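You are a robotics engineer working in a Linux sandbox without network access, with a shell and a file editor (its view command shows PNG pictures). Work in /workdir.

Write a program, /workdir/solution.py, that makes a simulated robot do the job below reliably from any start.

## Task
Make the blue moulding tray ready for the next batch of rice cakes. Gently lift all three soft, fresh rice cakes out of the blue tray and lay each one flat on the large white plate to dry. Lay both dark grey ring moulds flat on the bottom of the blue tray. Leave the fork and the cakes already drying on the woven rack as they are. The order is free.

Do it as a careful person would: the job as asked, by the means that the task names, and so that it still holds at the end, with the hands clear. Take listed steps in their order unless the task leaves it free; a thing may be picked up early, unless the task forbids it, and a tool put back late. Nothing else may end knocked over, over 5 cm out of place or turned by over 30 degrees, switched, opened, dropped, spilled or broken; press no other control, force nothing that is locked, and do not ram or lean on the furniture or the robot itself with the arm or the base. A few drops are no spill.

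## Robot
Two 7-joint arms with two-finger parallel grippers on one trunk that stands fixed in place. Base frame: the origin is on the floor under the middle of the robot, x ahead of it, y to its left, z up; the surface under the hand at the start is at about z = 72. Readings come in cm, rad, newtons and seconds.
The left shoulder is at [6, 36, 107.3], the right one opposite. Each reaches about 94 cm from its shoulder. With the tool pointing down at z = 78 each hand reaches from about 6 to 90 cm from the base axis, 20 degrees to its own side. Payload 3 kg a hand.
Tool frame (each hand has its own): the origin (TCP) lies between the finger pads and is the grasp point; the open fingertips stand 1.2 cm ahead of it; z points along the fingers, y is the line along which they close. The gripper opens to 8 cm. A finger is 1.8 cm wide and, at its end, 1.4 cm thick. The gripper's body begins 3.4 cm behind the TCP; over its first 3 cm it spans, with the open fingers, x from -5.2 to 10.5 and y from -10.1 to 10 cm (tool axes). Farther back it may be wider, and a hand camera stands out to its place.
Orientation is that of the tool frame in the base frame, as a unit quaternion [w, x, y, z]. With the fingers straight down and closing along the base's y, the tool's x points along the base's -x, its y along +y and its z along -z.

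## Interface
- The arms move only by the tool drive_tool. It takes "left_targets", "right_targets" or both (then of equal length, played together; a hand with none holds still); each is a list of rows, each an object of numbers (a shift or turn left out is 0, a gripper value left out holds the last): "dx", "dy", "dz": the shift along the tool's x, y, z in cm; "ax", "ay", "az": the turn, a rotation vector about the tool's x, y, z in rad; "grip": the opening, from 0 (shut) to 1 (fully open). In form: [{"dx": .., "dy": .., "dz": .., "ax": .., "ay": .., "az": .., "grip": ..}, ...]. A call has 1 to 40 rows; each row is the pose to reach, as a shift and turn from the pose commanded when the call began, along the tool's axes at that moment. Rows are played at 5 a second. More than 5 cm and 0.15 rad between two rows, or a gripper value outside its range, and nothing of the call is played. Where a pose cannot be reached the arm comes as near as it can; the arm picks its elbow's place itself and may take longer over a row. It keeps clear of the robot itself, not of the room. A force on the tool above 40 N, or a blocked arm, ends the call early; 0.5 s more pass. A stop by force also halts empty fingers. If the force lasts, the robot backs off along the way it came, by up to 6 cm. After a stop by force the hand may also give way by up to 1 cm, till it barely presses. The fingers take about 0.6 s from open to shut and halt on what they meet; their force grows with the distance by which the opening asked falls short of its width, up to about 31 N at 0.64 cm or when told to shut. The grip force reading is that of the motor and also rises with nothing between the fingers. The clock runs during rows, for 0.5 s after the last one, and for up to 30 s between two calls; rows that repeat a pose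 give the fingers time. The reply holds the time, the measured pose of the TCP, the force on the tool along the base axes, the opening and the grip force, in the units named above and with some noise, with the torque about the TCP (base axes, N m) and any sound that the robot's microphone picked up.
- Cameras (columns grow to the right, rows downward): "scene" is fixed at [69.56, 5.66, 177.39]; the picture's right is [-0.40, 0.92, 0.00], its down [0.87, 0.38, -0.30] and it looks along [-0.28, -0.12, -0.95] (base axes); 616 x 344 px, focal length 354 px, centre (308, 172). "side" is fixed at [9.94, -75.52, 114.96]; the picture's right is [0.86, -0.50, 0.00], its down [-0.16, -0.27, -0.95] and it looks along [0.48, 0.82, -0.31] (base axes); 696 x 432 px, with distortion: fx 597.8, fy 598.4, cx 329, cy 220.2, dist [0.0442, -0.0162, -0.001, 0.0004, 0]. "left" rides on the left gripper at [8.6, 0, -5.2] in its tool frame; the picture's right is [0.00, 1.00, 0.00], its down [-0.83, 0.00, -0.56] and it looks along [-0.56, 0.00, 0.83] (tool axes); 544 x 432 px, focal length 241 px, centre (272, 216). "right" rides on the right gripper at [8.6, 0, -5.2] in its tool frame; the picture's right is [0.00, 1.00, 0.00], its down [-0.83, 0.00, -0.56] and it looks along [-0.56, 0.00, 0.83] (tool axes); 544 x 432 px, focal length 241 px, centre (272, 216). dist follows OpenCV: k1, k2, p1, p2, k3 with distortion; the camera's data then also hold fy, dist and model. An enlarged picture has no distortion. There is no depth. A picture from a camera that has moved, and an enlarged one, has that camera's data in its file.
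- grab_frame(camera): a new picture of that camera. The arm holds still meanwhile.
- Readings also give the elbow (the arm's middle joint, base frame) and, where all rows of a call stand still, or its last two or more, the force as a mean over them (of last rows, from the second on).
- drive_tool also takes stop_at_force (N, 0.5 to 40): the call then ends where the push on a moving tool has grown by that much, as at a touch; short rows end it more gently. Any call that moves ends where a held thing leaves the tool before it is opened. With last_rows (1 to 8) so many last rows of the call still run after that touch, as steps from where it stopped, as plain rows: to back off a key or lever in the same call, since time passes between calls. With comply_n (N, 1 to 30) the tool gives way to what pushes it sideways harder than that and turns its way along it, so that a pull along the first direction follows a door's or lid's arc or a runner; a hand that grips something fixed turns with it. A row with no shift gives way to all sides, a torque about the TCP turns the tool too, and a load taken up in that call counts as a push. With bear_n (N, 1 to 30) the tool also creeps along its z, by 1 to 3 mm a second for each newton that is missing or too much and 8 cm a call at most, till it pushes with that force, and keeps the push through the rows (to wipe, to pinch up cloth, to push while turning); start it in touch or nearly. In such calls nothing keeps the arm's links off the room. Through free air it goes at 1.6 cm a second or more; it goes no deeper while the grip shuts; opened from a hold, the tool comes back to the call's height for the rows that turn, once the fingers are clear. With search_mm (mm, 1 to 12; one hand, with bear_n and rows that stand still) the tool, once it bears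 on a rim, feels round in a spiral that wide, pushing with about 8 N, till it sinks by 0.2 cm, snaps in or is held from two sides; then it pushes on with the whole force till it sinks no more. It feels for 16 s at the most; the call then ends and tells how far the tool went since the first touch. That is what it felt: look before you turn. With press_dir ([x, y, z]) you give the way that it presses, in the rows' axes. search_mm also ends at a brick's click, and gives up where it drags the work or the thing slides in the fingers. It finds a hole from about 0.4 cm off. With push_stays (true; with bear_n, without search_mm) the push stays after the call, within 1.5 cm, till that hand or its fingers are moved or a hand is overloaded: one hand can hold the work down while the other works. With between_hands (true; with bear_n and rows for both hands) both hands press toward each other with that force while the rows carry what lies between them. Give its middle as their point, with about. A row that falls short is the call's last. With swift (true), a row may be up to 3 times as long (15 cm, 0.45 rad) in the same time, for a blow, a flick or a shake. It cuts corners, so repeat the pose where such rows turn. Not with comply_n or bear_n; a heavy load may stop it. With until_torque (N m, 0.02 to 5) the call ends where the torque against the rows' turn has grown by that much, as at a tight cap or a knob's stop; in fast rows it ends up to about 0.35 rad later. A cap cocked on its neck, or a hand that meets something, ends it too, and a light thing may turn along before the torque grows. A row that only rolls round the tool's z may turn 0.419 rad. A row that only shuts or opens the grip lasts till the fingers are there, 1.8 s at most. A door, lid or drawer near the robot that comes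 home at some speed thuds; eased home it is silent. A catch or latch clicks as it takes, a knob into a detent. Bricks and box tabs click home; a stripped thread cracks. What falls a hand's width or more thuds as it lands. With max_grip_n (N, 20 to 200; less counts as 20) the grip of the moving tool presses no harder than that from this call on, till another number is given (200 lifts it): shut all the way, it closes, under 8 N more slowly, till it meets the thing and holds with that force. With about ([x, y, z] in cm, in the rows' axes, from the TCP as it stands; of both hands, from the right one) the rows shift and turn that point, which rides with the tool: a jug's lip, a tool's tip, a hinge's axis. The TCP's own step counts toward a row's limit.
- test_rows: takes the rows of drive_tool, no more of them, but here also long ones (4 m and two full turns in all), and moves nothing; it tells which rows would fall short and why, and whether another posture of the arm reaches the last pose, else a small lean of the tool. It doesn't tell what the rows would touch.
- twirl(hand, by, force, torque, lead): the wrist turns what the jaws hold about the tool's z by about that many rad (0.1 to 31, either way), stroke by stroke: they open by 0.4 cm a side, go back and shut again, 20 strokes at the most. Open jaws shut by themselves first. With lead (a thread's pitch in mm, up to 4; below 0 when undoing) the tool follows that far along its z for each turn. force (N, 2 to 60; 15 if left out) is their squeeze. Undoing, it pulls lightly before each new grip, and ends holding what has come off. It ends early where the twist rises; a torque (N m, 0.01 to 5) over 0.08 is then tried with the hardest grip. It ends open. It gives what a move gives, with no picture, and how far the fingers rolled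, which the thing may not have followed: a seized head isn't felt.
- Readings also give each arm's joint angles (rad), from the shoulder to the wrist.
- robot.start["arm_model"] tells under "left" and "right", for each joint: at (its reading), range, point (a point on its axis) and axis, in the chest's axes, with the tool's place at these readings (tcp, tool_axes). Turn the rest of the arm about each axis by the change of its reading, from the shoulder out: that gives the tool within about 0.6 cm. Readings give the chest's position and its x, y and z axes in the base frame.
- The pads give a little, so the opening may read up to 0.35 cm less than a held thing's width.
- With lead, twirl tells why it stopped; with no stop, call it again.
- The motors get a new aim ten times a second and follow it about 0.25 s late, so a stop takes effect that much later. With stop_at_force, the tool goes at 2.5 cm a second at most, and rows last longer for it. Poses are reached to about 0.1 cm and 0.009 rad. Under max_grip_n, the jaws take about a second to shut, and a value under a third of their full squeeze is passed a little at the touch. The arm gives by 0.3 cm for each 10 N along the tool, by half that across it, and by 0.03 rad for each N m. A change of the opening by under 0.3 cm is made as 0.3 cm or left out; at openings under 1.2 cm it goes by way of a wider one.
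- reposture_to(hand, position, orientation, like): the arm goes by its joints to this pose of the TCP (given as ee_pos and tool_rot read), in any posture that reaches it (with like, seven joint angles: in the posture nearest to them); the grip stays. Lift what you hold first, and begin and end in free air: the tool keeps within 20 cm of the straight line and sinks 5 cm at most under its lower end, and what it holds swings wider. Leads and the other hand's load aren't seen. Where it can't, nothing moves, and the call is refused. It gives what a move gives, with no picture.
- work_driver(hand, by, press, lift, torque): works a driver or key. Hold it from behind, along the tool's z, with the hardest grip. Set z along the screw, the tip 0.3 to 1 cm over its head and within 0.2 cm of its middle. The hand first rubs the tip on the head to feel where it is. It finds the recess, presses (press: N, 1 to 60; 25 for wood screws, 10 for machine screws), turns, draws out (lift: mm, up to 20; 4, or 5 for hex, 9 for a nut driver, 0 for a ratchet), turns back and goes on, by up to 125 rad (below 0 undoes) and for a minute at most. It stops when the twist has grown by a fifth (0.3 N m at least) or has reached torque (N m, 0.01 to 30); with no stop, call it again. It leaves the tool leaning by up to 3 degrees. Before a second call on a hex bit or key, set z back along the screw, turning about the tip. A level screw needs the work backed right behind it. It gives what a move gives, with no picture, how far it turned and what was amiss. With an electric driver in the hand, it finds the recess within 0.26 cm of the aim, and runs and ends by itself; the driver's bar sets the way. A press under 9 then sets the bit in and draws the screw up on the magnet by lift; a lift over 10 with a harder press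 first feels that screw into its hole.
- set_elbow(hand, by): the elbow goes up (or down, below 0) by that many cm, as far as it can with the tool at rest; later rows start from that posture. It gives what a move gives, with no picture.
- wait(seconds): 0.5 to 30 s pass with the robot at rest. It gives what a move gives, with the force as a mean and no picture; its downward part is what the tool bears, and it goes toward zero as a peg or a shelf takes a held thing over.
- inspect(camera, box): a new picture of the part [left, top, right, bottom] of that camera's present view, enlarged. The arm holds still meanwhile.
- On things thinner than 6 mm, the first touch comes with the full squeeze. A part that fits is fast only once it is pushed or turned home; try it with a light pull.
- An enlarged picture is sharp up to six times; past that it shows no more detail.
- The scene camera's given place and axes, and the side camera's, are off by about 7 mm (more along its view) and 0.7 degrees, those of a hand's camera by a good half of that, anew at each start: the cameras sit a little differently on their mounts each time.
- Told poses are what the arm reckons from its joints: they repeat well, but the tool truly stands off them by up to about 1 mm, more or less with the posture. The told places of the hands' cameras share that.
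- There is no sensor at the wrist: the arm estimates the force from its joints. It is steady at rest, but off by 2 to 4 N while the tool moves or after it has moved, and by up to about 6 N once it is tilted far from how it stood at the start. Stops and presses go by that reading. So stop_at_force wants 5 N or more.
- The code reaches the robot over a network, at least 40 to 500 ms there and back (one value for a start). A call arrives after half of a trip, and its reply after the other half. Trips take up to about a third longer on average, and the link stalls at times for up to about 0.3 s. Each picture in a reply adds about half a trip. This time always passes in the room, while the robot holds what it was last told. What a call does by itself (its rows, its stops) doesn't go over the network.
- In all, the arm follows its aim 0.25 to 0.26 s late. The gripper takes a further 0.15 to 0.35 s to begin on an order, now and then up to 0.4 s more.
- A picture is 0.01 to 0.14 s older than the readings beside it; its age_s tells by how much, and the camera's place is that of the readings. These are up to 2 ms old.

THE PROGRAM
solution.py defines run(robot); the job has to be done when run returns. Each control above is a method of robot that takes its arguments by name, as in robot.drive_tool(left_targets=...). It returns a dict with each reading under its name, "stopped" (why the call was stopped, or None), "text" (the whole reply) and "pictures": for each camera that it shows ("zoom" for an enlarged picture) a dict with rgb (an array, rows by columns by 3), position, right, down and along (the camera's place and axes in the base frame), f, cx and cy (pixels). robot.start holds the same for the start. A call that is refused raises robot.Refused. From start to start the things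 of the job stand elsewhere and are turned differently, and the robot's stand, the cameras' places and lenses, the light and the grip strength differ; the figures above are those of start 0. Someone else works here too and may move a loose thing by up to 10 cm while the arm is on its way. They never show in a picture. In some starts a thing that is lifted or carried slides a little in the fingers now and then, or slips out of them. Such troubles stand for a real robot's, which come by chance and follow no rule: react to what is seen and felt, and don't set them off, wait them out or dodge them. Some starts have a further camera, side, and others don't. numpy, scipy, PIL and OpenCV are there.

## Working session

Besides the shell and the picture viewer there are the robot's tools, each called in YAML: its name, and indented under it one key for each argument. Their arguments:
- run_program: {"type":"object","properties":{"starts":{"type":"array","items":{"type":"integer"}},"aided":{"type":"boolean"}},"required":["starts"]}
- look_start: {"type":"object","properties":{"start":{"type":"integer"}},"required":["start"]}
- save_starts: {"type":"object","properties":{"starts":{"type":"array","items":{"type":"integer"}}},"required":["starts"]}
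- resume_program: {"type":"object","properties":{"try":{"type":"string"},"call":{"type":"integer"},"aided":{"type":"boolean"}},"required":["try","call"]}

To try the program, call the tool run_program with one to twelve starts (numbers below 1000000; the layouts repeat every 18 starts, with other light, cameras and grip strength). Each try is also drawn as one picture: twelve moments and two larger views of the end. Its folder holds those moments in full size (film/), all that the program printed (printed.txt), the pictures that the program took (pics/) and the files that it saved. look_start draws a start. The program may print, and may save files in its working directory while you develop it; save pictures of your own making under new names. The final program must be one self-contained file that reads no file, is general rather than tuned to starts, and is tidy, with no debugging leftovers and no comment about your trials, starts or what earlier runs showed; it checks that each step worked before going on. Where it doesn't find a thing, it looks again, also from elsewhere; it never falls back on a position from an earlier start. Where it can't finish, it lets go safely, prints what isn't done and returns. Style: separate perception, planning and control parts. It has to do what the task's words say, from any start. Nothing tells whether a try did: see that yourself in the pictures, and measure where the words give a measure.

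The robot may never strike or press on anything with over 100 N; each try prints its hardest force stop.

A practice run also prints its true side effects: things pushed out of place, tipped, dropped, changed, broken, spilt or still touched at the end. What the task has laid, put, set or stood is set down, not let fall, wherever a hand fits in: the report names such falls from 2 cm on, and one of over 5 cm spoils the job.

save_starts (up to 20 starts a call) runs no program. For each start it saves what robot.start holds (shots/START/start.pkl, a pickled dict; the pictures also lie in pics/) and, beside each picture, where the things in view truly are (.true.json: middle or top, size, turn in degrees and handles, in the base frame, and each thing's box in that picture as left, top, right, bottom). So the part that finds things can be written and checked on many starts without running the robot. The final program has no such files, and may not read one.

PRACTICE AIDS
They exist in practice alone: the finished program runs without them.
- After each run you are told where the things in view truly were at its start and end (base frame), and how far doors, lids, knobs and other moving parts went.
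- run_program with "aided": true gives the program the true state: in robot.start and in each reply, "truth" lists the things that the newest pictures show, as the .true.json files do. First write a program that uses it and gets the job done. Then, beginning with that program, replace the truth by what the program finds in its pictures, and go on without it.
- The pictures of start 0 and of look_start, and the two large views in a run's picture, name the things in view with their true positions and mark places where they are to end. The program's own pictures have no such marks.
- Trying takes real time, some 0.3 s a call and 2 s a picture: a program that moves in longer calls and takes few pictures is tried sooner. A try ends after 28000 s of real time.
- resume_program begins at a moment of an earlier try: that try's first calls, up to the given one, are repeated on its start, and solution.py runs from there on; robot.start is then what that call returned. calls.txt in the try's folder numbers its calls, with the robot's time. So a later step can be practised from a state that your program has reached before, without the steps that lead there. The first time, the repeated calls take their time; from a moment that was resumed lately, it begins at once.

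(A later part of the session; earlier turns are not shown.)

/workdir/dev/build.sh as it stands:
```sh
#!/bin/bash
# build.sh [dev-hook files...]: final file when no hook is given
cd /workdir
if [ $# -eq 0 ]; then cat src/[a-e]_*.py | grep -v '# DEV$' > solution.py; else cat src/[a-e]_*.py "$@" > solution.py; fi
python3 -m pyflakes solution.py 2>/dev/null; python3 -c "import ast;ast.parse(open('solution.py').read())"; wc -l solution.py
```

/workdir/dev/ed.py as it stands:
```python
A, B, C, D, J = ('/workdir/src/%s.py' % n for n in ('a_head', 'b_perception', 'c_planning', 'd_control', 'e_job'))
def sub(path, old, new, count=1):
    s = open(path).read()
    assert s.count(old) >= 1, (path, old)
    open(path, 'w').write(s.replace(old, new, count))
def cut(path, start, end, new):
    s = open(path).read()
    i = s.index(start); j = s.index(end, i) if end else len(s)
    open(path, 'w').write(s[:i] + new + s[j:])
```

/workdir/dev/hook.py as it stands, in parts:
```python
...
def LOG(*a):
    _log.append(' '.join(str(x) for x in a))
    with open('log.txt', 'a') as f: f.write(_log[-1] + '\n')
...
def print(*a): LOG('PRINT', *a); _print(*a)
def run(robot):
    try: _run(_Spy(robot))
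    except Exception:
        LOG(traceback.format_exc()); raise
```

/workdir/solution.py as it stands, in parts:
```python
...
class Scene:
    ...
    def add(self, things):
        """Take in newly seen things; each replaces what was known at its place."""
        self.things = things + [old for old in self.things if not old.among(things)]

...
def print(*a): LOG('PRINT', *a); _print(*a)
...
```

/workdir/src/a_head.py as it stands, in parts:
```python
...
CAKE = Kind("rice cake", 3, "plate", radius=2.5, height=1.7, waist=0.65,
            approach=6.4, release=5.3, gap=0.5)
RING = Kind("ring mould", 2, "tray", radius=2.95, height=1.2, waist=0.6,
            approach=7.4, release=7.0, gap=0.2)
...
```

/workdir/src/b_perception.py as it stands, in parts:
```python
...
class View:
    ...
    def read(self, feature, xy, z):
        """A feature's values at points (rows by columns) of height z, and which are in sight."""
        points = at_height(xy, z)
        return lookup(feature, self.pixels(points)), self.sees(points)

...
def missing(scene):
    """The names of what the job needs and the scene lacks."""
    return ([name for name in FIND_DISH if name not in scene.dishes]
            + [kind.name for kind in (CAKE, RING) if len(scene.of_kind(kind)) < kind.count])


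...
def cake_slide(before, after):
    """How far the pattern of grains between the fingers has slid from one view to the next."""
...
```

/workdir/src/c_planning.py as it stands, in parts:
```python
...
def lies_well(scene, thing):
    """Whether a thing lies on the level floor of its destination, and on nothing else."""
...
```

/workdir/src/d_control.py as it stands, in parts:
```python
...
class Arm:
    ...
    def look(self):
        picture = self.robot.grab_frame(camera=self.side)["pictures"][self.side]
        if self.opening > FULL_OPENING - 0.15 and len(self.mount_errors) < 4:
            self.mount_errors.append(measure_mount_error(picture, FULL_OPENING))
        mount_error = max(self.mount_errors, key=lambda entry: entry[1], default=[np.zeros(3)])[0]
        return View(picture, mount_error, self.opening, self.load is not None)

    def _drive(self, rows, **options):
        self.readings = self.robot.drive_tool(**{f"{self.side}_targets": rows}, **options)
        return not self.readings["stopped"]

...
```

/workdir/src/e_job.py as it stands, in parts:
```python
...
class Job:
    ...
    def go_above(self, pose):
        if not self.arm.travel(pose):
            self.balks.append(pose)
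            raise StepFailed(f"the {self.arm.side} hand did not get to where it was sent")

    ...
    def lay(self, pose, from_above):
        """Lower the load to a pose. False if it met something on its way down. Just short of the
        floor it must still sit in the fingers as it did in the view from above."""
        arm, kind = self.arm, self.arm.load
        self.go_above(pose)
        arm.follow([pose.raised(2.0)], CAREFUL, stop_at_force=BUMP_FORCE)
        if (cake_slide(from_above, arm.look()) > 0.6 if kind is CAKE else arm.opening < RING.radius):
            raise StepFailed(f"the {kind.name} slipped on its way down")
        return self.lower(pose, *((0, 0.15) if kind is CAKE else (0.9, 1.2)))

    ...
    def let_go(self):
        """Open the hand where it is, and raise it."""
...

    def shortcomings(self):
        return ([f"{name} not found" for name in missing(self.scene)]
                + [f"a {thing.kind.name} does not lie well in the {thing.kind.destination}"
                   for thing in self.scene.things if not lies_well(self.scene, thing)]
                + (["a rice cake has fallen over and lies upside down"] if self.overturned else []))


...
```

run_program:
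  starts: [98,99,100,101,102,103,104,105]

```text
start 98: the program ran to its end; ended at 341 s after 154 calls; force stops 0; side effects: none; picture: runs/032_start98/film.png
truly, at the start (base frame, cm): fresh rice cake middle [34.1, -11.3, 73.1]; dinner plate middle [77.5, -8.2, 73.5], turned -16.0 degrees; fresh rice cake middle [33.4, -18.3, 73.2]; fresh rice cake middle [42.6, -15.6, 73.2]; ring mould middle [74.9, 15.2, 72.8], turned -102.0 degrees; blue tray top [39.2, -11.2, 72.4], turned -175.0 degrees; ring mould middle [64.8, 14.4, 72.6], turned 118.0 degrees; drying rice cake middle [62.0, 23.6, 72.7], turned 154.0 degrees; drying rice cake middle [67.4, 23.7, 72.8], turned -113.0 degrees; drying rice cake middle [55.7, 23.1, 72.7], turned 67.0 degrees; drying rice cake middle [72.7, 23.7, 72.8], turned 64.0 degrees; drying rice cake middle [62.1, 29.2, 72.7], turned -110.0 degrees; drying rice cake middle [67.3, 28.9, 72.8], turned -97.0 degrees; drying rice cake middle [55.6, 29.0, 72.7], turned -154.0 degrees; drying rice cake middle [72.5, 29.1, 72.7], turned 10.0 degrees; drying rice cake middle [49.4, 24.3, 72.7], turned -82.0 degrees
truly, at the end (base frame, cm): fresh rice cake middle [73.6, -9.0, 73.5]; dinner plate middle [77.5, -8.2, 73.5], turned -16.0 degrees; fresh rice cake middle [79.8, -10.5, 73.5]; fresh rice cake middle [78.5, -4.7, 73.6]; ring mould middle [44.5, -15.0, 73.1], turned -102.0 degrees; blue tray top [39.4, -11.1, 72.4], turned -174.0 degrees; ring mould middle [29.4, -12.3, 73.0], turned 92.0 degrees; drying rice cake middle [57.3, 47.5, 72.7], turned -69.0 degrees; drying rice cake middle [62.4, 41.7, 72.7], turned -29.0 degrees; drying rice cake middle [62.9, 47.7, 72.7], turned -148.0 degrees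; drying rice cake middle [56.4, 41.4, 72.7], turned 97.0 degrees; drying rice cake middle [68.1, 47.0, 72.8], turned -69.0 degrees; drying rice cake middle [61.7, 53.3, 72.8], turned 67.0 degrees; drying rice cake middle [67.8, 41.8, 72.7], turned -161.0 degrees; drying rice cake middle [55.4, 53.3, 72.7], turned 142.0 degrees; drying rice cake middle [50.9, 47.8, 72.7], turned -121.0 degrees
Looking again: the rice cake did not come up with the hand.
Done: the cakes lie on the plate and the rings in the tray.

start 99: the program ran to its end; ended at 261 s after 135 calls; force stops 0; side effects: none; picture: runs/032_start99/film.png
truly, at the start (base frame, cm): fresh rice cake middle [33.3, -3.2, 73.0]; dinner plate middle [69.7, -4.9, 73.4], turned -76.0 degrees; fresh rice cake middle [39.4, -5.2, 73.0]; fresh rice cake middle [38.7, 5.1, 73.0]; ring mould middle [58.4, 19.2, 72.6], turned -161.0 degrees; blue tray top [33.9, 2.0, 72.3], turned -89.0 degrees; ring mould middle [75.0, 19.3, 72.8], turned -147.0 degrees; drying rice cake middle [62.0, 28.6, 72.7], turned 154.0 degrees; drying rice cake middle [62.1, 34.2, 72.7], turned -110.0 degrees; drying rice cake middle [67.4, 28.7, 72.8], turned -113.0 degrees; drying rice cake middle [67.3, 33.9, 72.8], turned -97.0 degrees; drying rice cake middle [55.7, 28.1, 72.7], turned 67.0 degrees; drying rice cake middle [55.6, 34.0, 72.7], turned -154.0 degrees; drying rice cake middle [62.0, 39.6, 72.7], turned -11.0 degrees; drying rice cake middle [67.3, 39.2, 72.8], turned 6.0 degrees; drying rice cake middle [72.7, 28.7, 72.8], turned 64.0 degrees
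truly, at the end (base frame, cm): fresh rice cake middle [68.0, -1.7, 73.4]; dinner plate middle [69.7, -4.9, 73.4], turned -76.0 degrees; fresh rice cake middle [68.0, -8.0, 73.4]; fresh rice cake middle [73.7, -4.8, 73.5]; ring mould middle [38.4, 7.3, 72.9], turned -135.0 degrees; blue tray top [33.8, 2.1, 72.3], turned -89.0 degrees; ring mould middle [34.1, -7.7, 72.9], turned 153.0 degrees; drying rice cake middle [62.4, 46.7, 72.7], turned -29.0 degrees; drying rice cake middle [56.4, 46.4, 72.7], turned 97.0 degrees; drying rice cake middle [62.0, 39.6, 72.7], turned -11.0 degrees; drying rice cake middle [55.3, 40.2, 72.7], turned -164.0 degrees; drying rice cake middle [57.3, 52.5, 72.7], turned -69.0 degrees; drying rice cake middle [67.8, 46.8, 72.7], turned -161.0 degrees; drying rice cake middle [62.9, 52.7, 72.7], turned -148.0 degrees; drying rice cake middle [67.3, 39.2, 72.8], turned 6.0 degrees; drying rice cake middle [50.0, 46.6, 72.8], turned 173.0 degrees
Done: the cakes lie on the plate and the rings in the tray.

start 100: the program ran to its end; ended at 277 s after 135 calls; force stops 0; side effects: none; picture: runs/032_start100/film.png
truly, at the start (base frame, cm): fresh rice cake middle [38.3, -8.2, 73.0]; dinner plate middle [76.3, -10.2, 73.4], turned -98.0 degrees; fresh rice cake middle [44.4, -10.2, 73.0]; fresh rice cake middle [43.7, 0.1, 73.0]; ring mould middle [61.2, 11.0, 72.6], turned 44.0 degrees; blue tray top [38.8, -3.0, 72.3], turned -89.0 degrees; ring mould middle [76.8, 13.3, 72.6], turned 20.0 degrees; drying rice cake middle [60.6, 29.0, 72.7], turned -154.0 degrees; drying rice cake middle [67.1, 29.2, 72.7], turned -110.0 degrees; drying rice cake middle [60.3, 35.2, 72.7], turned -164.0 degrees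; drying rice cake middle [67.0, 34.6, 72.7], turned -11.0 degrees; drying rice cake middle [60.7, 23.1, 72.7], turned 67.0 degrees; drying rice cake middle [67.0, 23.6, 72.7], turned 154.0 degrees; drying rice cake middle [54.2, 30.0, 72.7], turned 144.0 degrees; drying rice cake middle [72.3, 28.9, 72.8], turned -97.0 degrees; drying rice cake middle [72.3, 34.2, 72.8], turned 6.0 degrees
truly, at the end (base frame, cm): fresh rice cake middle [74.5, -6.8, 73.4]; dinner plate middle [76.3, -10.2, 73.4], turned -98.0 degrees; fresh rice cake middle [74.5, -13.2, 73.4]; fresh rice cake middle [80.1, -9.9, 73.5]; ring mould middle [43.9, -7.7, 72.9], turned 44.0 degrees; blue tray top [38.9, -3.0, 72.3], turned -89.0 degrees; ring mould middle [43.7, 2.4, 72.9], turned 20.0 degrees; drying rice cake middle [62.3, 47.5, 72.7], turned -69.0 degrees; drying rice cake middle [61.4, 41.4, 72.7], turned 97.0 degrees; drying rice cake middle [55.9, 47.8, 72.7], turned -121.0 degrees; drying rice cake middle [55.0, 41.6, 72.8], turned 173.0 degrees; drying rice cake middle [67.4, 41.7, 72.7], turned -29.0 degrees; drying rice cake middle [60.4, 53.3, 72.7], turned 142.0 degrees; drying rice cake middle [67.9, 47.7, 72.7], turned -148.0 degrees; drying rice cake middle [60.3, 35.2, 72.7], turned -164.0 degrees; drying rice cake middle [54.1, 53.5, 72.8], turned -76.0 degrees
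Done: the cakes lie on the plate and the rings in the tray.

start 101: the program ran to its end; ended at 303 s after 134 calls; force stops 0; side effects: none; picture: runs/032_start101/film.png
truly, at the start (base frame, cm): fresh rice cake middle [34.8, -2.6, 73.0]; dinner plate middle [74.2, -3.0, 73.5], turned -80.0 degrees; fresh rice cake middle [40.4, -5.6, 73.0]; fresh rice cake middle [41.5, 4.7, 73.0]; ring mould middle [63.8, 18.2, 72.6], turned -50.0 degrees; blue tray top [36.2, 2.5, 72.3], turned -99.0 degrees; ring mould middle [74.5, 19.6, 72.8], turned 39.0 degrees; drying rice cake middle [55.7, 28.1, 72.7], turned 67.0 degrees; drying rice cake middle [49.4, 29.3, 72.7], turned -82.0 degrees; drying rice cake middle [62.0, 28.6, 72.7], turned 154.0 degrees; drying rice cake middle [55.6, 34.0, 72.7], turned -154.0 degrees; drying rice cake middle [43.5, 30.5, 72.8], turned 43.0 degrees; drying rice cake middle [49.2, 35.1, 72.7], turned 144.0 degrees; drying rice cake middle [62.1, 34.2, 72.7], turned -110.0 degrees; drying rice cake middle [67.4, 28.7, 72.8], turned -113.0 degrees; drying rice cake middle [44.0, 36.1, 72.7], turned -156.0 degrees
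truly, at the end (base frame, cm): fresh rice cake middle [76.1, -6.1, 73.5]; dinner plate middle [74.2, -3.0, 73.5], turned -80.0 degrees; fresh rice cake middle [70.4, -2.8, 73.4]; fresh rice cake middle [76.2, 0.5, 73.6]; ring mould middle [34.7, -7.0, 72.9], turned -136.0 degrees; blue tray top [36.2, 2.5, 72.3], turned -99.0 degrees; ring mould middle [41.5, 6.9, 72.9], turned 39.0 degrees; drying rice cake middle [62.4, 46.8, 72.7], turned -29.0 degrees; drying rice cake middle [56.4, 46.4, 72.7], turned 97.0 degrees; drying rice cake middle [62.0, 39.7, 72.7], turned -11.0 degrees; drying rice cake middle [55.3, 40.2, 72.7], turned -164.0 degrees; drying rice cake middle [67.8, 46.8, 72.7], turned -161.0 degrees; drying rice cake middle [57.3, 52.5, 72.7], turned -69.0 degrees; drying rice cake middle [62.9, 52.7, 72.7], turned -148.0 degrees; drying rice cake middle [67.3, 39.2, 72.8], turned 6.0 degrees; drying rice cake middle [50.0, 46.6, 72.8], turned 173.0 degrees
Done: the cakes lie on the plate and the rings in the tray.

start 102: the program ran to its end; ended at 283 s after 134 calls; force stops 0; side effects: none; picture: runs/032_start102/film.png
truly, at the start (base frame, cm): fresh rice cake middle [34.9, 2.8, 73.0]; dinner plate middle [79.0, -13.3, 73.5], turned 101.0 degrees; fresh rice cake middle [28.9, 4.9, 73.0]; fresh rice cake middle [29.4, -5.4, 73.0]; ring mould middle [55.6, 8.1, 72.6], turned 37.0 degrees; blue tray top [34.3, -2.4, 72.3], turned 90.0 degrees; ring mould middle [72.8, 13.0, 72.6], turned 165.0 degrees; drying rice cake middle [62.0, 34.6, 72.7], turned -11.0 degrees; drying rice cake middle [62.1, 29.2, 72.7], turned -110.0 degrees; drying rice cake middle [55.6, 29.0, 72.7], turned -154.0 degrees; drying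 rice cake middle [55.3, 35.2, 72.7], turned -164.0 degrees; drying rice cake middle [67.3, 34.2, 72.8], turned 6.0 degrees; drying rice cake middle [67.3, 28.9, 72.8], turned -97.0 degrees; drying rice cake middle [62.0, 23.6, 72.7], turned 154.0 degrees; drying rice cake middle [56.4, 41.4, 72.7], turned 97.0 degrees; drying rice cake middle [55.7, 23.1, 72.7], turned 67.0 degrees
truly, at the end (base frame, cm): fresh rice cake middle [81.9, -15.8, 73.4]; dinner plate middle [79.0, -13.3, 73.5], turned 101.0 degrees; fresh rice cake middle [75.9, -14.1, 73.6]; fresh rice cake middle [80.2, -9.8, 73.5]; ring mould middle [29.3, -7.4, 72.9], turned 37.0 degrees; blue tray top [34.3, -2.4, 72.3], turned 90.0 degrees; ring mould middle [29.0, 2.5, 72.9], turned 165.0 degrees; drying rice cake middle [57.3, 47.5, 72.7], turned -69.0 degrees; drying rice cake middle [62.9, 47.7, 72.7], turned -148.0 degrees; drying rice cake middle [62.4, 41.7, 72.7], turned -29.0 degrees; drying rice cake middle [56.4, 41.4, 72.7], turned 97.0 degrees; drying rice cake middle [61.7, 53.3, 72.8], turned 67.0 degrees; drying rice cake middle [68.1, 47.0, 72.8], turned -69.0 degrees; drying rice cake middle [67.8, 41.8, 72.7], turned -161.0 degrees; drying rice cake middle [55.4, 53.3, 72.7], turned 142.0 degrees; drying rice cake middle [50.9, 47.8, 72.7], turned -121.0 degrees
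Done: the cakes lie on the plate and the rings in the tray.

start 103: the program ran to its end; ended at 258 s after 136 calls; force stops 0; side effects: none; picture: runs/032_start103/film.png
truly, at the start (base frame, cm): fresh rice cake middle [32.1, -4.2, 73.3]; dinner plate middle [76.2, -8.3, 73.4], turned 105.0 degrees; fresh rice cake middle [30.1, -10.3, 73.3]; fresh rice cake middle [40.9, -9.2, 73.2]; ring mould middle [50.9, 16.9, 72.6], turned -179.0 degrees; blue tray top [37.7, -4.5, 72.5], turned -177.0 degrees; ring mould middle [67.2, 14.0, 72.6], turned 80.0 degrees; drying rice cake middle [54.4, 24.3, 72.7], turned -82.0 degrees; drying rice cake middle [60.7, 23.1, 72.7], turned 67.0 degrees; drying rice cake middle [60.6, 29.0, 72.7], turned -154.0 degrees; drying rice cake middle [48.5, 25.5, 72.8], turned 43.0 degrees; drying rice cake middle [54.2, 30.0, 72.7], turned 144.0 degrees; drying rice cake middle [67.0, 23.6, 72.7], turned 154.0 degrees; drying rice cake middle [49.0, 31.1, 72.7], turned -156.0 degrees; drying rice cake middle [67.1, 29.2, 72.7], turned -110.0 degrees; drying rice cake middle [42.6, 24.7, 72.7], turned 112.0 degrees
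truly, at the end (base frame, cm): fresh rice cake middle [79.6, -8.4, 73.5]; dinner plate middle [76.2, -8.3, 73.4], turned 105.0 degrees; fresh rice cake middle [74.3, -11.6, 73.4]; fresh rice cake middle [74.2, -5.1, 73.4]; ring mould middle [27.7, -5.0, 73.3], turned 138.0 degrees; blue tray top [37.8, -4.5, 72.5], turned -177.0 degrees; ring mould middle [42.9, -9.1, 73.1], turned 80.0 degrees; drying rice cake middle [62.3, 47.5, 72.7], turned -69.0 degrees; drying rice cake middle [61.4, 41.4, 72.7], turned 97.0 degrees; drying rice cake middle [55.9, 47.8, 72.7], turned -121.0 degrees; drying rice cake middle [55.0, 41.6, 72.8], turned 173.0 degrees; drying rice cake middle [67.4, 41.7, 72.7], turned -29.0 degrees; drying rice cake middle [60.4, 53.3, 72.7], turned 142.0 degrees; drying rice cake middle [67.9, 47.7, 72.7], turned -148.0 degrees; drying rice cake middle [60.3, 35.2, 72.7], turned -164.0 degrees; drying rice cake middle [54.1, 53.5, 72.8], turned -76.0 degrees
Done: the cakes lie on the plate and the rings in the tray.

start 104: the program ran to its end; ended at 287 s after 135 calls; force stops 0; side effects: none; picture: runs/032_start104/film.png
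truly, at the start (base frame, cm): fresh rice cake middle [33.3, -8.2, 73.0]; dinner plate middle [71.9, -12.9, 73.4], turned 164.0 degrees; fresh rice cake middle [39.4, -10.2, 73.0]; fresh rice cake middle [38.7, 0.1, 73.0]; ring mould middle [57.9, 10.5, 72.6], turned -162.0 degrees; blue tray top [33.8, -3.0, 72.3], turned -89.0 degrees; ring mould middle [68.0, 13.0, 72.6], turned -90.0 degrees; drying rice cake middle [55.7, 23.1, 72.7], turned 67.0 degrees; drying rice cake middle [49.4, 24.3, 72.7], turned -82.0 degrees; drying rice cake middle [62.0, 23.6, 72.7], turned 154.0 degrees; drying rice cake middle [55.6, 29.0, 72.7], turned -154.0 degrees; drying rice cake middle [49.2, 30.1, 72.7], turned 144.0 degrees; drying rice cake middle [43.5, 25.5, 72.8], turned 43.0 degrees; drying rice cake middle [62.1, 29.2, 72.7], turned -110.0 degrees; drying rice cake middle [67.4, 23.7, 72.8], turned -113.0 degrees; drying rice cake middle [44.0, 31.1, 72.7], turned -156.0 degrees
truly, at the end (base frame, cm): fresh rice cake middle [69.9, -9.6, 73.4]; dinner plate middle [71.9, -12.9, 73.4], turned 164.0 degrees; fresh rice cake middle [70.0, -15.9, 73.4]; fresh rice cake middle [75.7, -12.7, 73.6]; ring mould middle [38.7, 2.1, 72.9], turned -162.0 degrees; blue tray top [33.9, -2.8, 72.3], turned -89.0 degrees; ring mould middle [33.8, -12.5, 72.9], turned -159.0 degrees; drying rice cake middle [62.4, 41.7, 72.7], turned -29.0 degrees; drying rice cake middle [62.9, 47.7, 72.7], turned -148.0 degrees; drying rice cake middle [57.3, 47.5, 72.7], turned -69.0 degrees; drying rice cake middle [56.4, 41.4, 72.7], turned 97.0 degrees; drying rice cake middle [68.1, 47.0, 72.8], turned -69.0 degrees; drying rice cake middle [67.8, 41.8, 72.7], turned -161.0 degrees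; drying rice cake middle [61.7, 53.3, 72.8], turned 67.0 degrees; drying rice cake middle [55.4, 53.3, 72.7], turned 142.0 degrees; drying rice cake middle [50.9, 47.8, 72.7], turned -121.0 degrees
Done: the cakes lie on the plate and the rings in the tray.

start 105: the program ran to its end; ended at 252 s after 134 calls; force stops 0; side effects: none; picture: runs/032_start105/film.png
truly, at the start (base frame, cm): fresh rice cake middle [38.3, -3.2, 73.0]; dinner plate middle [70.4, -4.8, 73.2], turned 89.0 degrees; fresh rice cake middle [44.4, -5.2, 73.0]; fresh rice cake middle [43.7, 5.1, 73.0]; ring mould middle [64.2, 16.4, 72.6], turned 153.0 degrees; blue tray top [38.8, 2.1, 72.3], turned -89.0 degrees; ring mould middle [73.0, 18.0, 72.6], turned -90.0 degrees; drying rice cake middle [54.4, 29.3, 72.7], turned -82.0 degrees; drying rice cake middle [60.7, 28.1, 72.7], turned 67.0 degrees; drying rice cake middle [48.5, 30.5, 72.8], turned 43.0 degrees; drying rice cake middle [60.6, 34.0, 72.7], turned -154.0 degrees; drying rice cake middle [54.2, 35.1, 72.7], turned 144.0 degrees; drying rice cake middle [67.0, 28.6, 72.7], turned 154.0 degrees; drying rice cake middle [49.0, 36.1, 72.7], turned -156.0 degrees; drying rice cake middle [67.1, 34.2, 72.7], turned -110.0 degrees; drying rice cake middle [42.6, 29.7, 72.7], turned 112.0 degrees
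truly, at the end (base frame, cm): fresh rice cake middle [68.1, -1.3, 73.3]; dinner plate middle [70.4, -4.8, 73.2], turned 89.0 degrees; fresh rice cake middle [67.4, -7.7, 73.3]; fresh rice cake middle [74.1, -4.9, 73.3]; ring mould middle [43.5, 7.1, 72.9], turned 153.0 degrees; blue tray top [38.9, 2.1, 72.3], turned -89.0 degrees; ring mould middle [43.5, -3.1, 72.9], turned -90.0 degrees; drying rice cake middle [61.4, 46.4, 72.7], turned 97.0 degrees; drying rice cake middle [55.0, 46.6, 72.8], turned 173.0 degrees; drying rice cake middle [60.3, 40.2, 72.7], turned -164.0 degrees; drying rice cake middle [54.0, 41.0, 72.7], turned -48.0 degrees; drying rice cake middle [67.4, 46.8, 72.7], turned -29.0 degrees; drying rice cake middle [55.8, 52.8, 72.7], turned -121.0 degrees; drying rice cake middle [67.0, 39.7, 72.7], turned -11.0 degrees; drying rice cake middle [49.0, 46.9, 72.7], turned -128.0 degrees; drying rice cake middle [60.6, 34.0, 72.7], turned -154.0 degrees
Done: the cakes lie on the plate and the rings in the tray.
```

```bash
cd /workdir && for d in runs/032_*; do echo $d $(grep -E '^(NCC|under)' $d/log.txt | tr '\n' ' ' | sed 's/  */ /g; s/NCC//g; s/under/u/g'); done
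```

```text
runs/032_start100 0.91 [-3 0] u 0.53 0.98 [0 0] 0.97 [-1 0] u 0.42 0.99 [0 0] 0.93 [-3 0] u 0.31 0.97 [0 0]
runs/032_start101 0.98 [-1 0] u 0.68 0.99 [0 0] 0.97 [-1 0] u 0.81 0.99 [0 0] 0.88 [-2 0] u 0.53 0.98 [0 0]
runs/032_start102 0.95 [-1 0] u 0.72 0.93 [0 0] 0.94 [-1 0] u 0.83 0.89 [0 0] 0.85 [-2 0] u 0.68 0.96 [0 0]
runs/032_start103 0.96 [-1 0] u 0.33 0.99 [0 0] 0.93 [-2 0] u 0.45 0.97 [0 0] 0.93 [-2 0] u 0.4 0.98 [0 0]
runs/032_start104 0.92 [-2 0] u 0.43 0.99 [0 0] 0.95 [-1 0] u 0.69 0.98 [0 0] 0.94 [-2 0] u 0.25 0.98 [0 0]
runs/032_start105 0.94 [-2 0] u 0.29 0.98 [0 0] 0.96 [-1 0] u 0.8 0.97 [0 0] 0.88 [-2 0] u 0.25 0.98 [0 0]
runs/032_start98 0.93 [-2 0] u 0.51 0.98 [0 0] 0.36 [-8 -9] 0.93 [-2 0] u 0.55 0.99 [0 0] 0.63 [2 0] u 0.29 0.65 [0 0]
runs/032_start99 0.93 [-2 0] u 0.47 0.96 [ 0 -1] 0.97 [-1 0] u 0.41 0.97 [-2 2] 0.93 [-3 0] u 0.13 0.96 [1 0]
```

```bash
cd /workdir && cat > /tmp/e2.py <<'EOF'
exec(open('/workdir/dev/ed.py').read())
sub(J,'''        if (cake_slide(from_above, arm.look()) > 0.6 if kind is CAKE else arm.opening < RING.radius):
''','''        if cake_slide(from_above, arm.look()) > 0.6 if kind is CAKE else arm.opening < RING.radius:
            self.let_go()
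''')
cut(J,'    def shortcomings(self):','\n\ndef run(robot)','''    def shortcomings(self):
        return ([f"{name} not found" for name in missing(self.scene)]
                + [f"a {thing.kind.name} does not lie well in the {thing.kind.destination}"
                   for thing in self.scene.things if not lies_well(self.scene, thing)]
                + (["a rice cake lies upside down"] if self.overturned else []))
''')
EOF
python3 /tmp/e2.py; cat > dev/fault2.py <<'EOF'

# ---- dev fault injection: lets the load go during the last descent
_lay = Job.lay; _count = {CAKE: 0, RING: 0}
def _faulty_lay(job, pose, view):
    arm = job.arm; kind = arm.load; _count[kind] += 1
    s = arm.robot.start; when = 1 + int(abs(s['right_ee_pos'][0] * 100)) % kind.count
    if _count[kind] == when:
        job.go_above(pose); LOG('PRINT FAULT', kind.name, when)
        w = arm.opening
        arm._drive([{'grip': 0.85}]); arm._drive([{'grip': w / 8 if kind is CAKE else 0}])
    return _lay(job, pose, view)
Job.lay = _faulty_lay
EOF
dev/build.sh dev/hook.py dev/fault2.py
```

```text
1342 solution.py
```

run_program:
  starts: [98,99,100,101,102]

```text
start 98: the program ran to its end; ended at 468 s after 214 calls; force stops 1, the hardest at 40 N; side effects: ring was dropped, not set down; ring mould was let fall 6 cm into its place; picture: runs/033_start98/film.png
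truly, at the start (base frame, cm): fresh rice cake middle [34.1, -11.3, 73.1]; dinner plate middle [77.5, -8.2, 73.5], turned -16.0 degrees; fresh rice cake middle [33.4, -18.3, 73.2]; fresh rice cake middle [42.6, -15.6, 73.2]; ring mould middle [74.9, 15.2, 72.8], turned -102.0 degrees; blue tray top [39.2, -11.2, 72.4], turned -175.0 degrees; ring mould middle [64.8, 14.4, 72.6], turned 118.0 degrees; drying rice cake middle [62.0, 23.6, 72.7], turned 154.0 degrees; drying rice cake middle [67.4, 23.7, 72.8], turned -113.0 degrees; drying rice cake middle [55.7, 23.1, 72.7], turned 67.0 degrees; drying rice cake middle [72.7, 23.7, 72.8], turned 64.0 degrees; drying rice cake middle [62.1, 29.2, 72.7], turned -110.0 degrees; drying rice cake middle [67.3, 28.9, 72.8], turned -97.0 degrees; drying rice cake middle [55.6, 29.0, 72.7], turned -154.0 degrees; drying rice cake middle [72.5, 29.1, 72.7], turned 10.0 degrees; drying rice cake middle [49.4, 24.3, 72.7], turned -82.0 degrees
truly, at the end (base frame, cm): fresh rice cake middle [79.6, -11.8, 73.5]; dinner plate middle [77.5, -8.2, 73.5], turned -16.0 degrees; fresh rice cake middle [73.1, -8.0, 73.5]; fresh rice cake middle [79.1, -5.4, 73.6]; ring mould middle [44.2, -15.2, 73.1], turned -110.0 degrees; blue tray top [39.1, -11.2, 72.4], turned -175.0 degrees; ring mould middle [29.2, -12.2, 73.0], turned 78.0 degrees; drying rice cake middle [57.3, 47.5, 72.7], turned -69.0 degrees; drying rice cake middle [62.4, 41.7, 72.7], turned -29.0 degrees; drying rice cake middle [62.9, 47.7, 72.7], turned -148.0 degrees; drying rice cake middle [56.4, 41.4, 72.7], turned 97.0 degrees; drying rice cake middle [68.1, 47.0, 72.8], turned -69.0 degrees; drying rice cake middle [67.8, 41.8, 72.7], turned -161.0 degrees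; drying rice cake middle [61.7, 53.3, 72.8], turned 67.0 degrees; drying rice cake middle [55.4, 53.3, 72.7], turned 142.0 degrees; drying rice cake middle [50.9, 47.8, 72.7], turned -121.0 degrees
Looking again: the rice cake slipped on its way down.
Looking again: the rice cake did not come up with the hand.
Looking again: the ring mould slipped on its way down.
Done: the cakes lie on the plate and the rings in the tray.

start 99: the program ran to its end; ended at 353 s after 193 calls; force stops 0; side effects: fresh rice cake was let fall 4 cm into its place; picture: runs/033_start99/film.png
truly, at the start (base frame, cm): fresh rice cake middle [33.3, -3.2, 73.0]; dinner plate middle [69.7, -4.9, 73.4], turned -76.0 degrees; fresh rice cake middle [39.4, -5.2, 73.0]; fresh rice cake middle [38.7, 5.1, 73.0]; ring mould middle [58.4, 19.2, 72.6], turned -161.0 degrees; blue tray top [33.9, 2.0, 72.3], turned -89.0 degrees; ring mould middle [75.0, 19.3, 72.8], turned -147.0 degrees; drying rice cake middle [62.0, 28.6, 72.7], turned 154.0 degrees; drying rice cake middle [62.1, 34.2, 72.7], turned -110.0 degrees; drying rice cake middle [67.4, 28.7, 72.8], turned -113.0 degrees; drying rice cake middle [67.3, 33.9, 72.8], turned -97.0 degrees; drying rice cake middle [55.7, 28.1, 72.7], turned 67.0 degrees; drying rice cake middle [55.6, 34.0, 72.7], turned -154.0 degrees; drying rice cake middle [62.0, 39.6, 72.7], turned -11.0 degrees; drying rice cake middle [67.3, 39.2, 72.8], turned 6.0 degrees; drying rice cake middle [72.7, 28.7, 72.8], turned 64.0 degrees
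truly, at the end (base frame, cm): fresh rice cake middle [68.0, -1.6, 73.4]; dinner plate middle [69.7, -4.9, 73.4], turned -76.0 degrees; fresh rice cake middle [68.3, -7.6, 73.4]; fresh rice cake middle [73.7, -4.8, 73.5]; ring mould middle [38.6, 7.2, 72.9], turned -135.0 degrees; blue tray top [33.9, 2.1, 72.3], turned -89.0 degrees; ring mould middle [38.8, -2.8, 72.9], turned -147.0 degrees; drying rice cake middle [62.4, 46.7, 72.7], turned -29.0 degrees; drying rice cake middle [56.4, 46.4, 72.7], turned 97.0 degrees; drying rice cake middle [62.0, 39.6, 72.7], turned -11.0 degrees; drying rice cake middle [55.3, 40.2, 72.7], turned -164.0 degrees; drying rice cake middle [57.3, 52.5, 72.7], turned -69.0 degrees; drying rice cake middle [67.8, 46.8, 72.7], turned -161.0 degrees; drying rice cake middle [62.9, 52.7, 72.7], turned -148.0 degrees; drying rice cake middle [67.3, 39.2, 72.8], turned 6.0 degrees; drying rice cake middle [50.0, 46.6, 72.8], turned 173.0 degrees
Looking again: the rice cake slipped on its way down.
Looking again: the ring mould slipped on its way down.
Done: the cakes lie on the plate and the rings in the tray.

start 100: the program ran to its end; ended at 392 s after 195 calls; force stops 0; side effects: fresh cake was dropped, not set down; fresh rice cake was let fall 6 cm into its place; picture: runs/033_start100/film.png
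truly, at the start (base frame, cm): fresh rice cake middle [38.3, -8.2, 73.0]; dinner plate middle [76.3, -10.2, 73.4], turned -98.0 degrees; fresh rice cake middle [44.4, -10.2, 73.0]; fresh rice cake middle [43.7, 0.1, 73.0]; ring mould middle [61.2, 11.0, 72.6], turned 44.0 degrees; blue tray top [38.8, -3.0, 72.3], turned -89.0 degrees; ring mould middle [76.8, 13.3, 72.6], turned 20.0 degrees; drying rice cake middle [60.6, 29.0, 72.7], turned -154.0 degrees; drying rice cake middle [67.1, 29.2, 72.7], turned -110.0 degrees; drying rice cake middle [60.3, 35.2, 72.7], turned -164.0 degrees; drying rice cake middle [67.0, 34.6, 72.7], turned -11.0 degrees; drying rice cake middle [60.7, 23.1, 72.7], turned 67.0 degrees; drying rice cake middle [67.0, 23.6, 72.7], turned 154.0 degrees; drying rice cake middle [54.2, 30.0, 72.7], turned 144.0 degrees; drying rice cake middle [72.3, 28.9, 72.8], turned -97.0 degrees; drying rice cake middle [72.3, 34.2, 72.8], turned 6.0 degrees
truly, at the end (base frame, cm): fresh rice cake middle [74.7, -7.2, 73.4]; dinner plate middle [76.3, -10.2, 73.4], turned -98.0 degrees; fresh rice cake middle [74.5, -13.2, 73.4]; fresh rice cake middle [80.1, -10.0, 73.5]; ring mould middle [43.5, 2.3, 72.9], turned 44.0 degrees; blue tray top [38.9, -2.9, 72.3], turned -89.0 degrees; ring mould middle [43.8, -7.7, 72.9], turned 20.0 degrees; drying rice cake middle [62.3, 47.5, 72.7], turned -69.0 degrees; drying rice cake middle [61.4, 41.4, 72.7], turned 97.0 degrees; drying rice cake middle [55.9, 47.8, 72.7], turned -121.0 degrees; drying rice cake middle [55.0, 41.6, 72.8], turned 173.0 degrees; drying rice cake middle [60.4, 53.3, 72.7], turned 142.0 degrees; drying rice cake middle [67.4, 41.7, 72.7], turned -29.0 degrees; drying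 rice cake middle [67.9, 47.7, 72.7], turned -148.0 degrees; drying rice cake middle [60.3, 35.2, 72.7], turned -164.0 degrees; drying rice cake middle [54.1, 53.5, 72.8], turned -76.0 degrees
Looking again: the rice cake slipped on its way down.
Looking again: the ring mould slipped on its way down.
Done: the cakes lie on the plate and the rings in the tray.

start 101: the program ran to its end; ended at 504 s after 230 calls; force stops 0; side effects: none; picture: runs/033_start101/film.png
truly, at the start (base frame, cm): fresh rice cake middle [34.8, -2.6, 73.0]; dinner plate middle [74.2, -3.0, 73.5], turned -80.0 degrees; fresh rice cake middle [40.4, -5.6, 73.0]; fresh rice cake middle [41.5, 4.7, 73.0]; ring mould middle [63.8, 18.2, 72.6], turned -50.0 degrees; blue tray top [36.2, 2.5, 72.3], turned -99.0 degrees; ring mould middle [74.5, 19.6, 72.8], turned 39.0 degrees; drying rice cake middle [55.7, 28.1, 72.7], turned 67.0 degrees; drying rice cake middle [49.4, 29.3, 72.7], turned -82.0 degrees; drying rice cake middle [62.0, 28.6, 72.7], turned 154.0 degrees; drying rice cake middle [55.6, 34.0, 72.7], turned -154.0 degrees; drying rice cake middle [43.5, 30.5, 72.8], turned 43.0 degrees; drying rice cake middle [49.2, 35.1, 72.7], turned 144.0 degrees; drying rice cake middle [62.1, 34.2, 72.7], turned -110.0 degrees; drying rice cake middle [67.4, 28.7, 72.8], turned -113.0 degrees; drying rice cake middle [44.0, 36.1, 72.7], turned -156.0 degrees
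truly, at the end (base frame, cm): fresh rice cake middle [74.7, 3.8, 73.5]; dinner plate middle [71.6, 4.6, 73.4], turned -70.0 degrees; fresh rice cake middle [68.6, 1.8, 73.4]; fresh rice cake middle [70.7, 8.2, 73.4]; ring mould middle [36.4, -8.5, 72.9], turned -69.0 degrees; blue tray top [34.3, -1.3, 72.3], turned -91.0 degrees; ring mould middle [39.2, 3.7, 72.9], turned -102.0 degrees; drying rice cake middle [62.4, 46.8, 72.7], turned -29.0 degrees; drying rice cake middle [56.4, 46.4, 72.7], turned 97.0 degrees; drying rice cake middle [62.0, 39.7, 72.7], turned -11.0 degrees; drying rice cake middle [55.3, 40.2, 72.7], turned -164.0 degrees; drying rice cake middle [57.3, 52.5, 72.7], turned -69.0 degrees; drying rice cake middle [67.8, 46.8, 72.7], turned -161.0 degrees; drying rice cake middle [62.9, 52.7, 72.7], turned -148.0 degrees; drying rice cake middle [67.3, 39.2, 72.8], turned 6.0 degrees; drying rice cake middle [50.0, 46.6, 72.8], turned 173.0 degrees
Looking again: the rice cake slipped on its way down.
Looking again: the ring mould slipped on its way down.
Done: the cakes lie on the plate and the rings in the tray.

start 102: the program ran to its end; ended at 396 s after 193 calls; force stops 0; side effects: fresh cake was dropped, not set down; ring was dropped, not set down; fresh rice cake was let fall 6 cm into its place; ring mould was let fall 7 cm into its place; picture: runs/033_start102/film.png
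truly, at the start (base frame, cm): fresh rice cake middle [34.9, 2.8, 73.0]; dinner plate middle [79.0, -13.3, 73.5], turned 101.0 degrees; fresh rice cake middle [28.9, 4.9, 73.0]; fresh rice cake middle [29.4, -5.4, 73.0]; ring mould middle [55.6, 8.1, 72.6], turned 37.0 degrees; blue tray top [34.3, -2.4, 72.3], turned 90.0 degrees; ring mould middle [72.8, 13.0, 72.6], turned 165.0 degrees; drying rice cake middle [62.0, 34.6, 72.7], turned -11.0 degrees; drying rice cake middle [62.1, 29.2, 72.7], turned -110.0 degrees; drying rice cake middle [55.6, 29.0, 72.7], turned -154.0 degrees; drying rice cake middle [55.3, 35.2, 72.7], turned -164.0 degrees; drying rice cake middle [67.3, 34.2, 72.8], turned 6.0 degrees; drying rice cake middle [67.3, 28.9, 72.8], turned -97.0 degrees; drying rice cake middle [62.0, 23.6, 72.7], turned 154.0 degrees; drying rice cake middle [56.4, 41.4, 72.7], turned 97.0 degrees; drying rice cake middle [55.7, 23.1, 72.7], turned 67.0 degrees
truly, at the end (base frame, cm): fresh rice cake middle [80.2, -16.7, 73.5]; dinner plate middle [79.1, -13.3, 73.5], turned 101.0 degrees; fresh rice cake middle [75.8, -12.3, 73.6]; fresh rice cake middle [81.5, -11.1, 73.5]; ring mould middle [29.3, -7.2, 72.9], turned 37.0 degrees; blue tray top [34.3, -2.4, 72.3], turned 90.0 degrees; ring mould middle [29.0, 2.6, 72.9], turned 165.0 degrees; drying rice cake middle [57.3, 47.5, 72.7], turned -69.0 degrees; drying rice cake middle [62.4, 41.7, 72.7], turned -29.0 degrees; drying rice cake middle [62.9, 47.7, 72.7], turned -148.0 degrees; drying rice cake middle [56.4, 41.4, 72.7], turned 97.0 degrees; drying rice cake middle [68.1, 47.0, 72.8], turned -69.0 degrees; drying rice cake middle [61.7, 53.3, 72.8], turned 67.0 degrees; drying rice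 cake middle [67.8, 41.8, 72.7], turned -161.0 degrees; drying rice cake middle [55.4, 53.3, 72.7], turned 142.0 degrees; drying rice cake middle [50.9, 47.8, 72.7], turned -121.0 degrees
Looking again: the rice cake slipped on its way down.
Looking again: the ring mould slipped on its way down.
Done: the cakes lie on the plate and the rings in the tray.
```

```bash
cd /workdir && for s in 98 99 100 101 102; do echo == $s; grep -E "PRINT|stop_at_force': 5|^NCC|40 N" runs/033_start$s/log.txt | sed -E "s/ t [0-9.]+ ([lr]) [0-9]+ \{'stop_at_force': 5\} (\[[^]]*\]) (\[[^]]*\]) F \[[^]]*\] (w [0-9.]+).*/ \1 \2 \3 \4/" | cut -c1-150 | grep -v reposture | awk '/FAULT/{c=7} c>0{print; c--}' | tr '\n' '|' | sed 's/PRINT FAULT/\nFAULT/g; s/  */ /g'; echo; done; grep '40 N' runs/033_start98/log.txt | cut -c1-330
```

```text
== 98

FAULT rice cake 1|NCC 0.3 [ 8 -11]|PRINT Looking again: the rice cake slipped on its way down.|42 r [78.02, -3.93, 74.33] [ 1.35 0.3 -0. ] w 6.41|NCC 0.56 [-12 1]|PRINT Looking again: the rice cake did not come up with the hand.|62 r [78.21, -3.74, 74.31] [ 1.35 0.3 -0. ] w 6.41|
FAULT ring mould 2|PRINT Looking again: the ring mould slipped on its way down.|196 r [29.63, -12.29, 73.69] [-0. -0. -0.01] w 7.39|205 r [29.5, -12.26, 73.9] [-0. -0. 0.] w 5.77|PRINT Done: the cakes lie on the plate and the rings in the tray.|
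== 99

FAULT rice cake 3|NCC 0.2 [21 -8]|PRINT Looking again: the rice cake slipped on its way down.|97 r [68.0, -7.91, 74.35] [ 1.04 -0.4 -0. ] w 6.4|NCC 0.97 [0 0]|NCC 0.97 [-1 0]|110 r [68.28, -7.59, 74.65] [ 1.05 -0.41 0. ] w 3.99|
FAULT ring mould 2|PRINT Looking again: the ring mould slipped on its way down.|175 l [38.53, 7.3, 73.47] [0.01 0. 0. ] w 7.49|184 l [38.64, 7.24, 73.61] [-0. 0.01 0. ] w 5.84|PRINT Done: the cakes lie on the plate and the rings in the tray.|
== 100

FAULT rice cake 2|NCC 0.04 [-30 15]|PRINT Looking again: the rice cake slipped on its way down.|69 r [74.76, -6.59, 74.33] [-1.05 -0.4 -0. ] w 6.4|NCC 0.98 [0 0]|NCC 0.99 [0 0]|82 r [74.73, -7.26, 74.71] [-1.05 -0.4 -0. ] w 4.01|
FAULT ring mould 1|PRINT Looking again: the ring mould slipped on its way down.|153 r [44.23, -7.76, 73.55] [ 0. -0. -0.] w 7.4|162 r [43.83, 2.31, 73.72] [ 0. -0. 0.01] w 5.88|177 l [77.14, 13.25, 73.26] [ 0. -0. 0.] w 7.36|186 l [44.14, -7.76, 73.78] [-0.01 -0.01 -0. ] w 5.84|PRINT Done: the cakes lie on the plate and the rings in the tray.|
== 101

FAULT rice cake 2|NCC 0.32 [-30 15]|PRINT Looking again: the rice cake slipped on its way down.|77 l [75.24, 3.84, 74.37] [ 2.84 -0.4 -0. ] w 6.4|NCC 0.94 [-1 0]|NCC 0.97 [0 0]|90 l [74.57, 3.84, 74.75] [ 2.83 -0.4 0. ] w 4.01|
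FAULT ring mould 2|PRINT Looking again: the ring mould slipped on its way down.|188 l [37.12, 2.52, 73.57] [0.15 0. 0. ] w 7.39|197 l [39.28, 3.69, 73.71] [ 0.15 -0. -0. ] w 5.87|212 r [33.69, -9.73, 73.55] [-1.05 0. 0. ] w 7.39|221 r [36.64, -8.77, 73.72] [-0.9 -0.01 0. ] w 5.87|PRINT Done: the cakes lie on the plate and the rings in the tray.|
== 102

FAULT rice cake 1|NCC 0.16 [-22 -15]|PRINT Looking again: the rice cake slipped on its way down.|42 r [81.93, -10.07, 74.3] [0.9 0.3 0. ] w 6.4|NCC 0.9 [-2 0]|NCC 0.66 [1 0]|55 r [81.61, -10.92, 74.69] [ 0.9 0.3 -0. ] w 3.99|
FAULT ring mould 2|PRINT Looking again: the ring mould slipped on its way down.|175 r [29.2, 2.64, 73.54] [0. 0.01 0. ] w 7.38|184 r [29.14, 2.55, 73.69] [ 0. -0. 0.] w 5.92|PRINT Done: the cakes lie on the plate and the rings in the tray.|
116 t 239.0 r 16 {'stop_at_force': 5} [33.5, -18.42, 73.73] [-1.2 -0.  -0. ] F [-0.9, -1.1, -0.3] w 6.36 0.1 J [ 0.56  0.38  0.03  2.85  0.08 -0.1   1.71] stopped in row 11 (right hand): the force on the tool passed its limit at 40 N (the readings are from after th 
```

```bash
cd /workdir && dev/build.sh && md5sum solution.py && awk 'length>100' solution.py | wc -l; grep -n "DEV\|LOG\|replace(" solution.py; mkdir -p src_v4 && cp src/* src_v4/; python3 - <<'EOF'
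import ast,re,collections
s=open('/workdir/solution.py').read(); t=ast.parse(s)
names=set()
for n in ast.walk(t):
    if isinstance(n,(ast.FunctionDef,ast.ClassDef)): names.add(n.name)
    if isinstance(n,ast.Name) and isinstance(n.ctx,ast.Store): names.add(n.id)
    if isinstance(n,ast.alias): names.add(n.asname or n.name)
print([n for n in names if len(re.findall(r'\b'+re.escape(n)+r'\b',s))<2])
EOF
sed -n '/^class Job/,$p' solution.py | sed -n '60,215p'
```

```text
1274 solution.py
05035d06e3fb70f5c3edb91421bbff8a  solution.py
0
170:        return replace(self, things=[other for other in self.things if other is not thing])
[]

    def approach(self, thing):
        """Bring the hand above a thing and look closely. Gives the thing as seen, and the grasp,
        which is turned as nearly as may be like the hand that will lay it down."""
        self.use(side_for(self.scene, thing))
        set_down = plan_set_down(self.scene.without(thing), thing.kind, self.arm.side,
                                 (0, 0, 0), self.balks)
        pose = self.grasp_for(thing, set_down.angles[0])
        for _ in range(3):
            self.go_above(pose)
            in_sight = observe(self.arm.look(), self.scene, thing.support, [thing.kind])
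            seen, hover = next((other for other in in_sight if other.among([thing])), None), pose
            if seen is None:
                self.balks.append(hover)
                raise StepFailed(f"the {thing.kind.name} is not where it was")
            thing, pose = seen, self.grasp_for(seen, hover.angles[0])
            if np.abs(pose.angles - hover.angles).sum() < 0.5:
                break
        return thing, pose

    def go_above(self, pose):
        if not self.arm.travel(pose):
            self.balks.append(pose)
            raise StepFailed(f"the {self.arm.side} hand did not get to where it was sent")

    def lower(self, pose, beyond, tolerance):
        """Lower the hand to a pose. False if it met something on its way down."""
        if not self.arm.descend(pose, beyond, tolerance):
            self.balks.append(pose)
            self.arm.rise(2.5)
            return False
        return True

    def lift_cake(self, cake):
        """Close on a cake and raise it a little. Whether it comes along."""
        arm = self.arm
        hold = CAKE_HOLDS[np.clip(self.attempts_on(cake), 1, len(CAKE_HOLDS)) - 1]
        arm.set_opening(hold + 0.45)
        arm.set_opening(hold)
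        arm.rise(1.2)
        before = arm.look()
        arm.rise(0.7)
        after = arm.look()
        held = shows_rice(after) and cake_slide(before, after) < 0.35
        self.overturned |= held and shows_underside(after)
        return held

    def lift_ring(self):
        """Close on a ring and raise it a little. Whether it is held across; if not, whatever
        the fingers have is lowered again."""
        arm = self.arm
        arm.rise(RING.gap)
        arm.set_opening(0, max_grip_n=GRIP_FORCE)
        start = arm.pose
        arm.rise(1.5)
        if arm.opening > 2 * RING.radius - 0.8:
            return True
        arm.follow([start], CREEP, stop_at_force=TOUCH_FORCE)
        return False

    def take(self, thing, pose):
        """Grip a thing with the fingertips on the ground beside it."""
        self.arm.set_opening(thing.kind.approach)
        self.go_above(pose)
        if not self.lower(pose, beyond=0.7, tolerance=0.6):
            raise StepFailed("the hand met something on its way down")
        self.scene.things.remove(thing)
        self.arm.load = thing.kind
        if not (self.lift_cake(thing) if thing.kind is CAKE else self.lift_ring()):
            self.balks.append(pose)
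            raise StepFailed(f"the {thing.kind.name} did not come up with the hand")
        self.to_lay_anew = [other for other in self.to_lay_anew if not other.among([thing])]

    def carry_to(self, pose):
        """Carry the load to a pose and look from there; None if the hand did not get there."""
        arm, kind = self.arm, self.arm.load
        arrived = arm.travel(pose)
        view = arm.look()
        if not (shows_rice(view) if kind is CAKE else arm.opening > RING.radius):
            arm.load = None
            raise StepFailed(f"the {kind.name} slipped out of the hand")
        return view if arrived else None

    def find_again(self, name):
        """Look for a dish, and what lies in it, with the load in the hand. Whether it has moved."""
        known, count = self.scene.dishes[name], len(self.scene.on(name))
        looks = sorted(FIRST_LOOKS + FURTHER_LOOKS,
                       key=lambda look: distance(look[0], known.xy - [LOOK_AHEAD[name], 0]))
        for pose in [self.arm.pose.raised(12)] + [camera_pose(*look) for look in looks]:
            view = reachable(self.arm.side, pose.position, pose.angles) and self.carry_to(pose)
            dish = view and FIND_DISH[name](view)
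            if dish:
                self.scene.dishes[name] = dish
                self.scene.clear(name)
                if len(observe(view, self.scene, name, (CAKE, RING))) >= count:
                    return distance(dish.xy, known.xy) > 1
        raise StepFailed(f"the {name} is not to be found")

    def lay(self, pose, from_above):
        """Lower the load to a pose. False if it met something on its way down. Just short of the
        floor it must still sit in the fingers as it did in the view from above."""
        arm, kind = self.arm, self.arm.load
        self.go_above(pose)
        arm.follow([pose.raised(2.0)], CAREFUL, stop_at_force=BUMP_FORCE)
        if cake_slide(from_above, arm.look()) > 0.6 if kind is CAKE else arm.opening < RING.radius:
            self.let_go()
            raise StepFailed(f"the {kind.name} slipped on its way down")
        return self.lower(pose, *((0, 0.15) if kind is CAKE else (0.9, 1.2)))

    def bring_down(self, like):
        """Carry the load to its destination, look there, and lower it to the floor."""
        kind, name, sure = self.arm.load, self.arm.load.destination, False
        for _ in range(6):
            hover = plan_set_down(self.scene, kind, self.arm.side, like, self.balks)
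            view = self.carry_to(hover)
            if view is None:
                self.balks.append(hover)
            elif sure or DISH_STAYS[name](view, self.scene.dishes[name]):
                observe(view, self.scene, name, [kind])
                like = (hover.angles[0], *like[1:])
                pose = plan_set_down(self.scene, kind, self.arm.side, like, self.balks)
                if self.lay(pose, view):
                    return
                sure = False
            else:
                sure = not self.find_again(name)
        raise StepFailed(f"the {kind.name} could not be brought to the {name}")

    def let_go(self):
        """Open the hand where it is, and raise it."""
        arm = self.arm
        if arm.load:
            arm.set_opening(arm.load.release)
            arm.load = None
        arm.follow([arm.pose.raised(2.5)], CAREFUL)
        arm.follow([arm.pose.aloft()], LOADED)
        arm.set_opening(FULL_OPENING)

    def transfer(self, thing):
        """Move a thing to its destination. If that fails, it is put back."""
        thing, pose = self.approach(thing)
        if thing not in self.waiting():
            return
        try:
            self.take(thing, pose)
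            self.before_loss = list(self.scene.things)
            try:
                self.bring_down(pose.angles)
            except StepFailed:
                if self.arm.load:
                    self.arm.travel(pose)
                    self.arm.descend(pose, 0.7, 0.6)
                raise
        finally:
            self.let_go()
        self.before_loss = None
```

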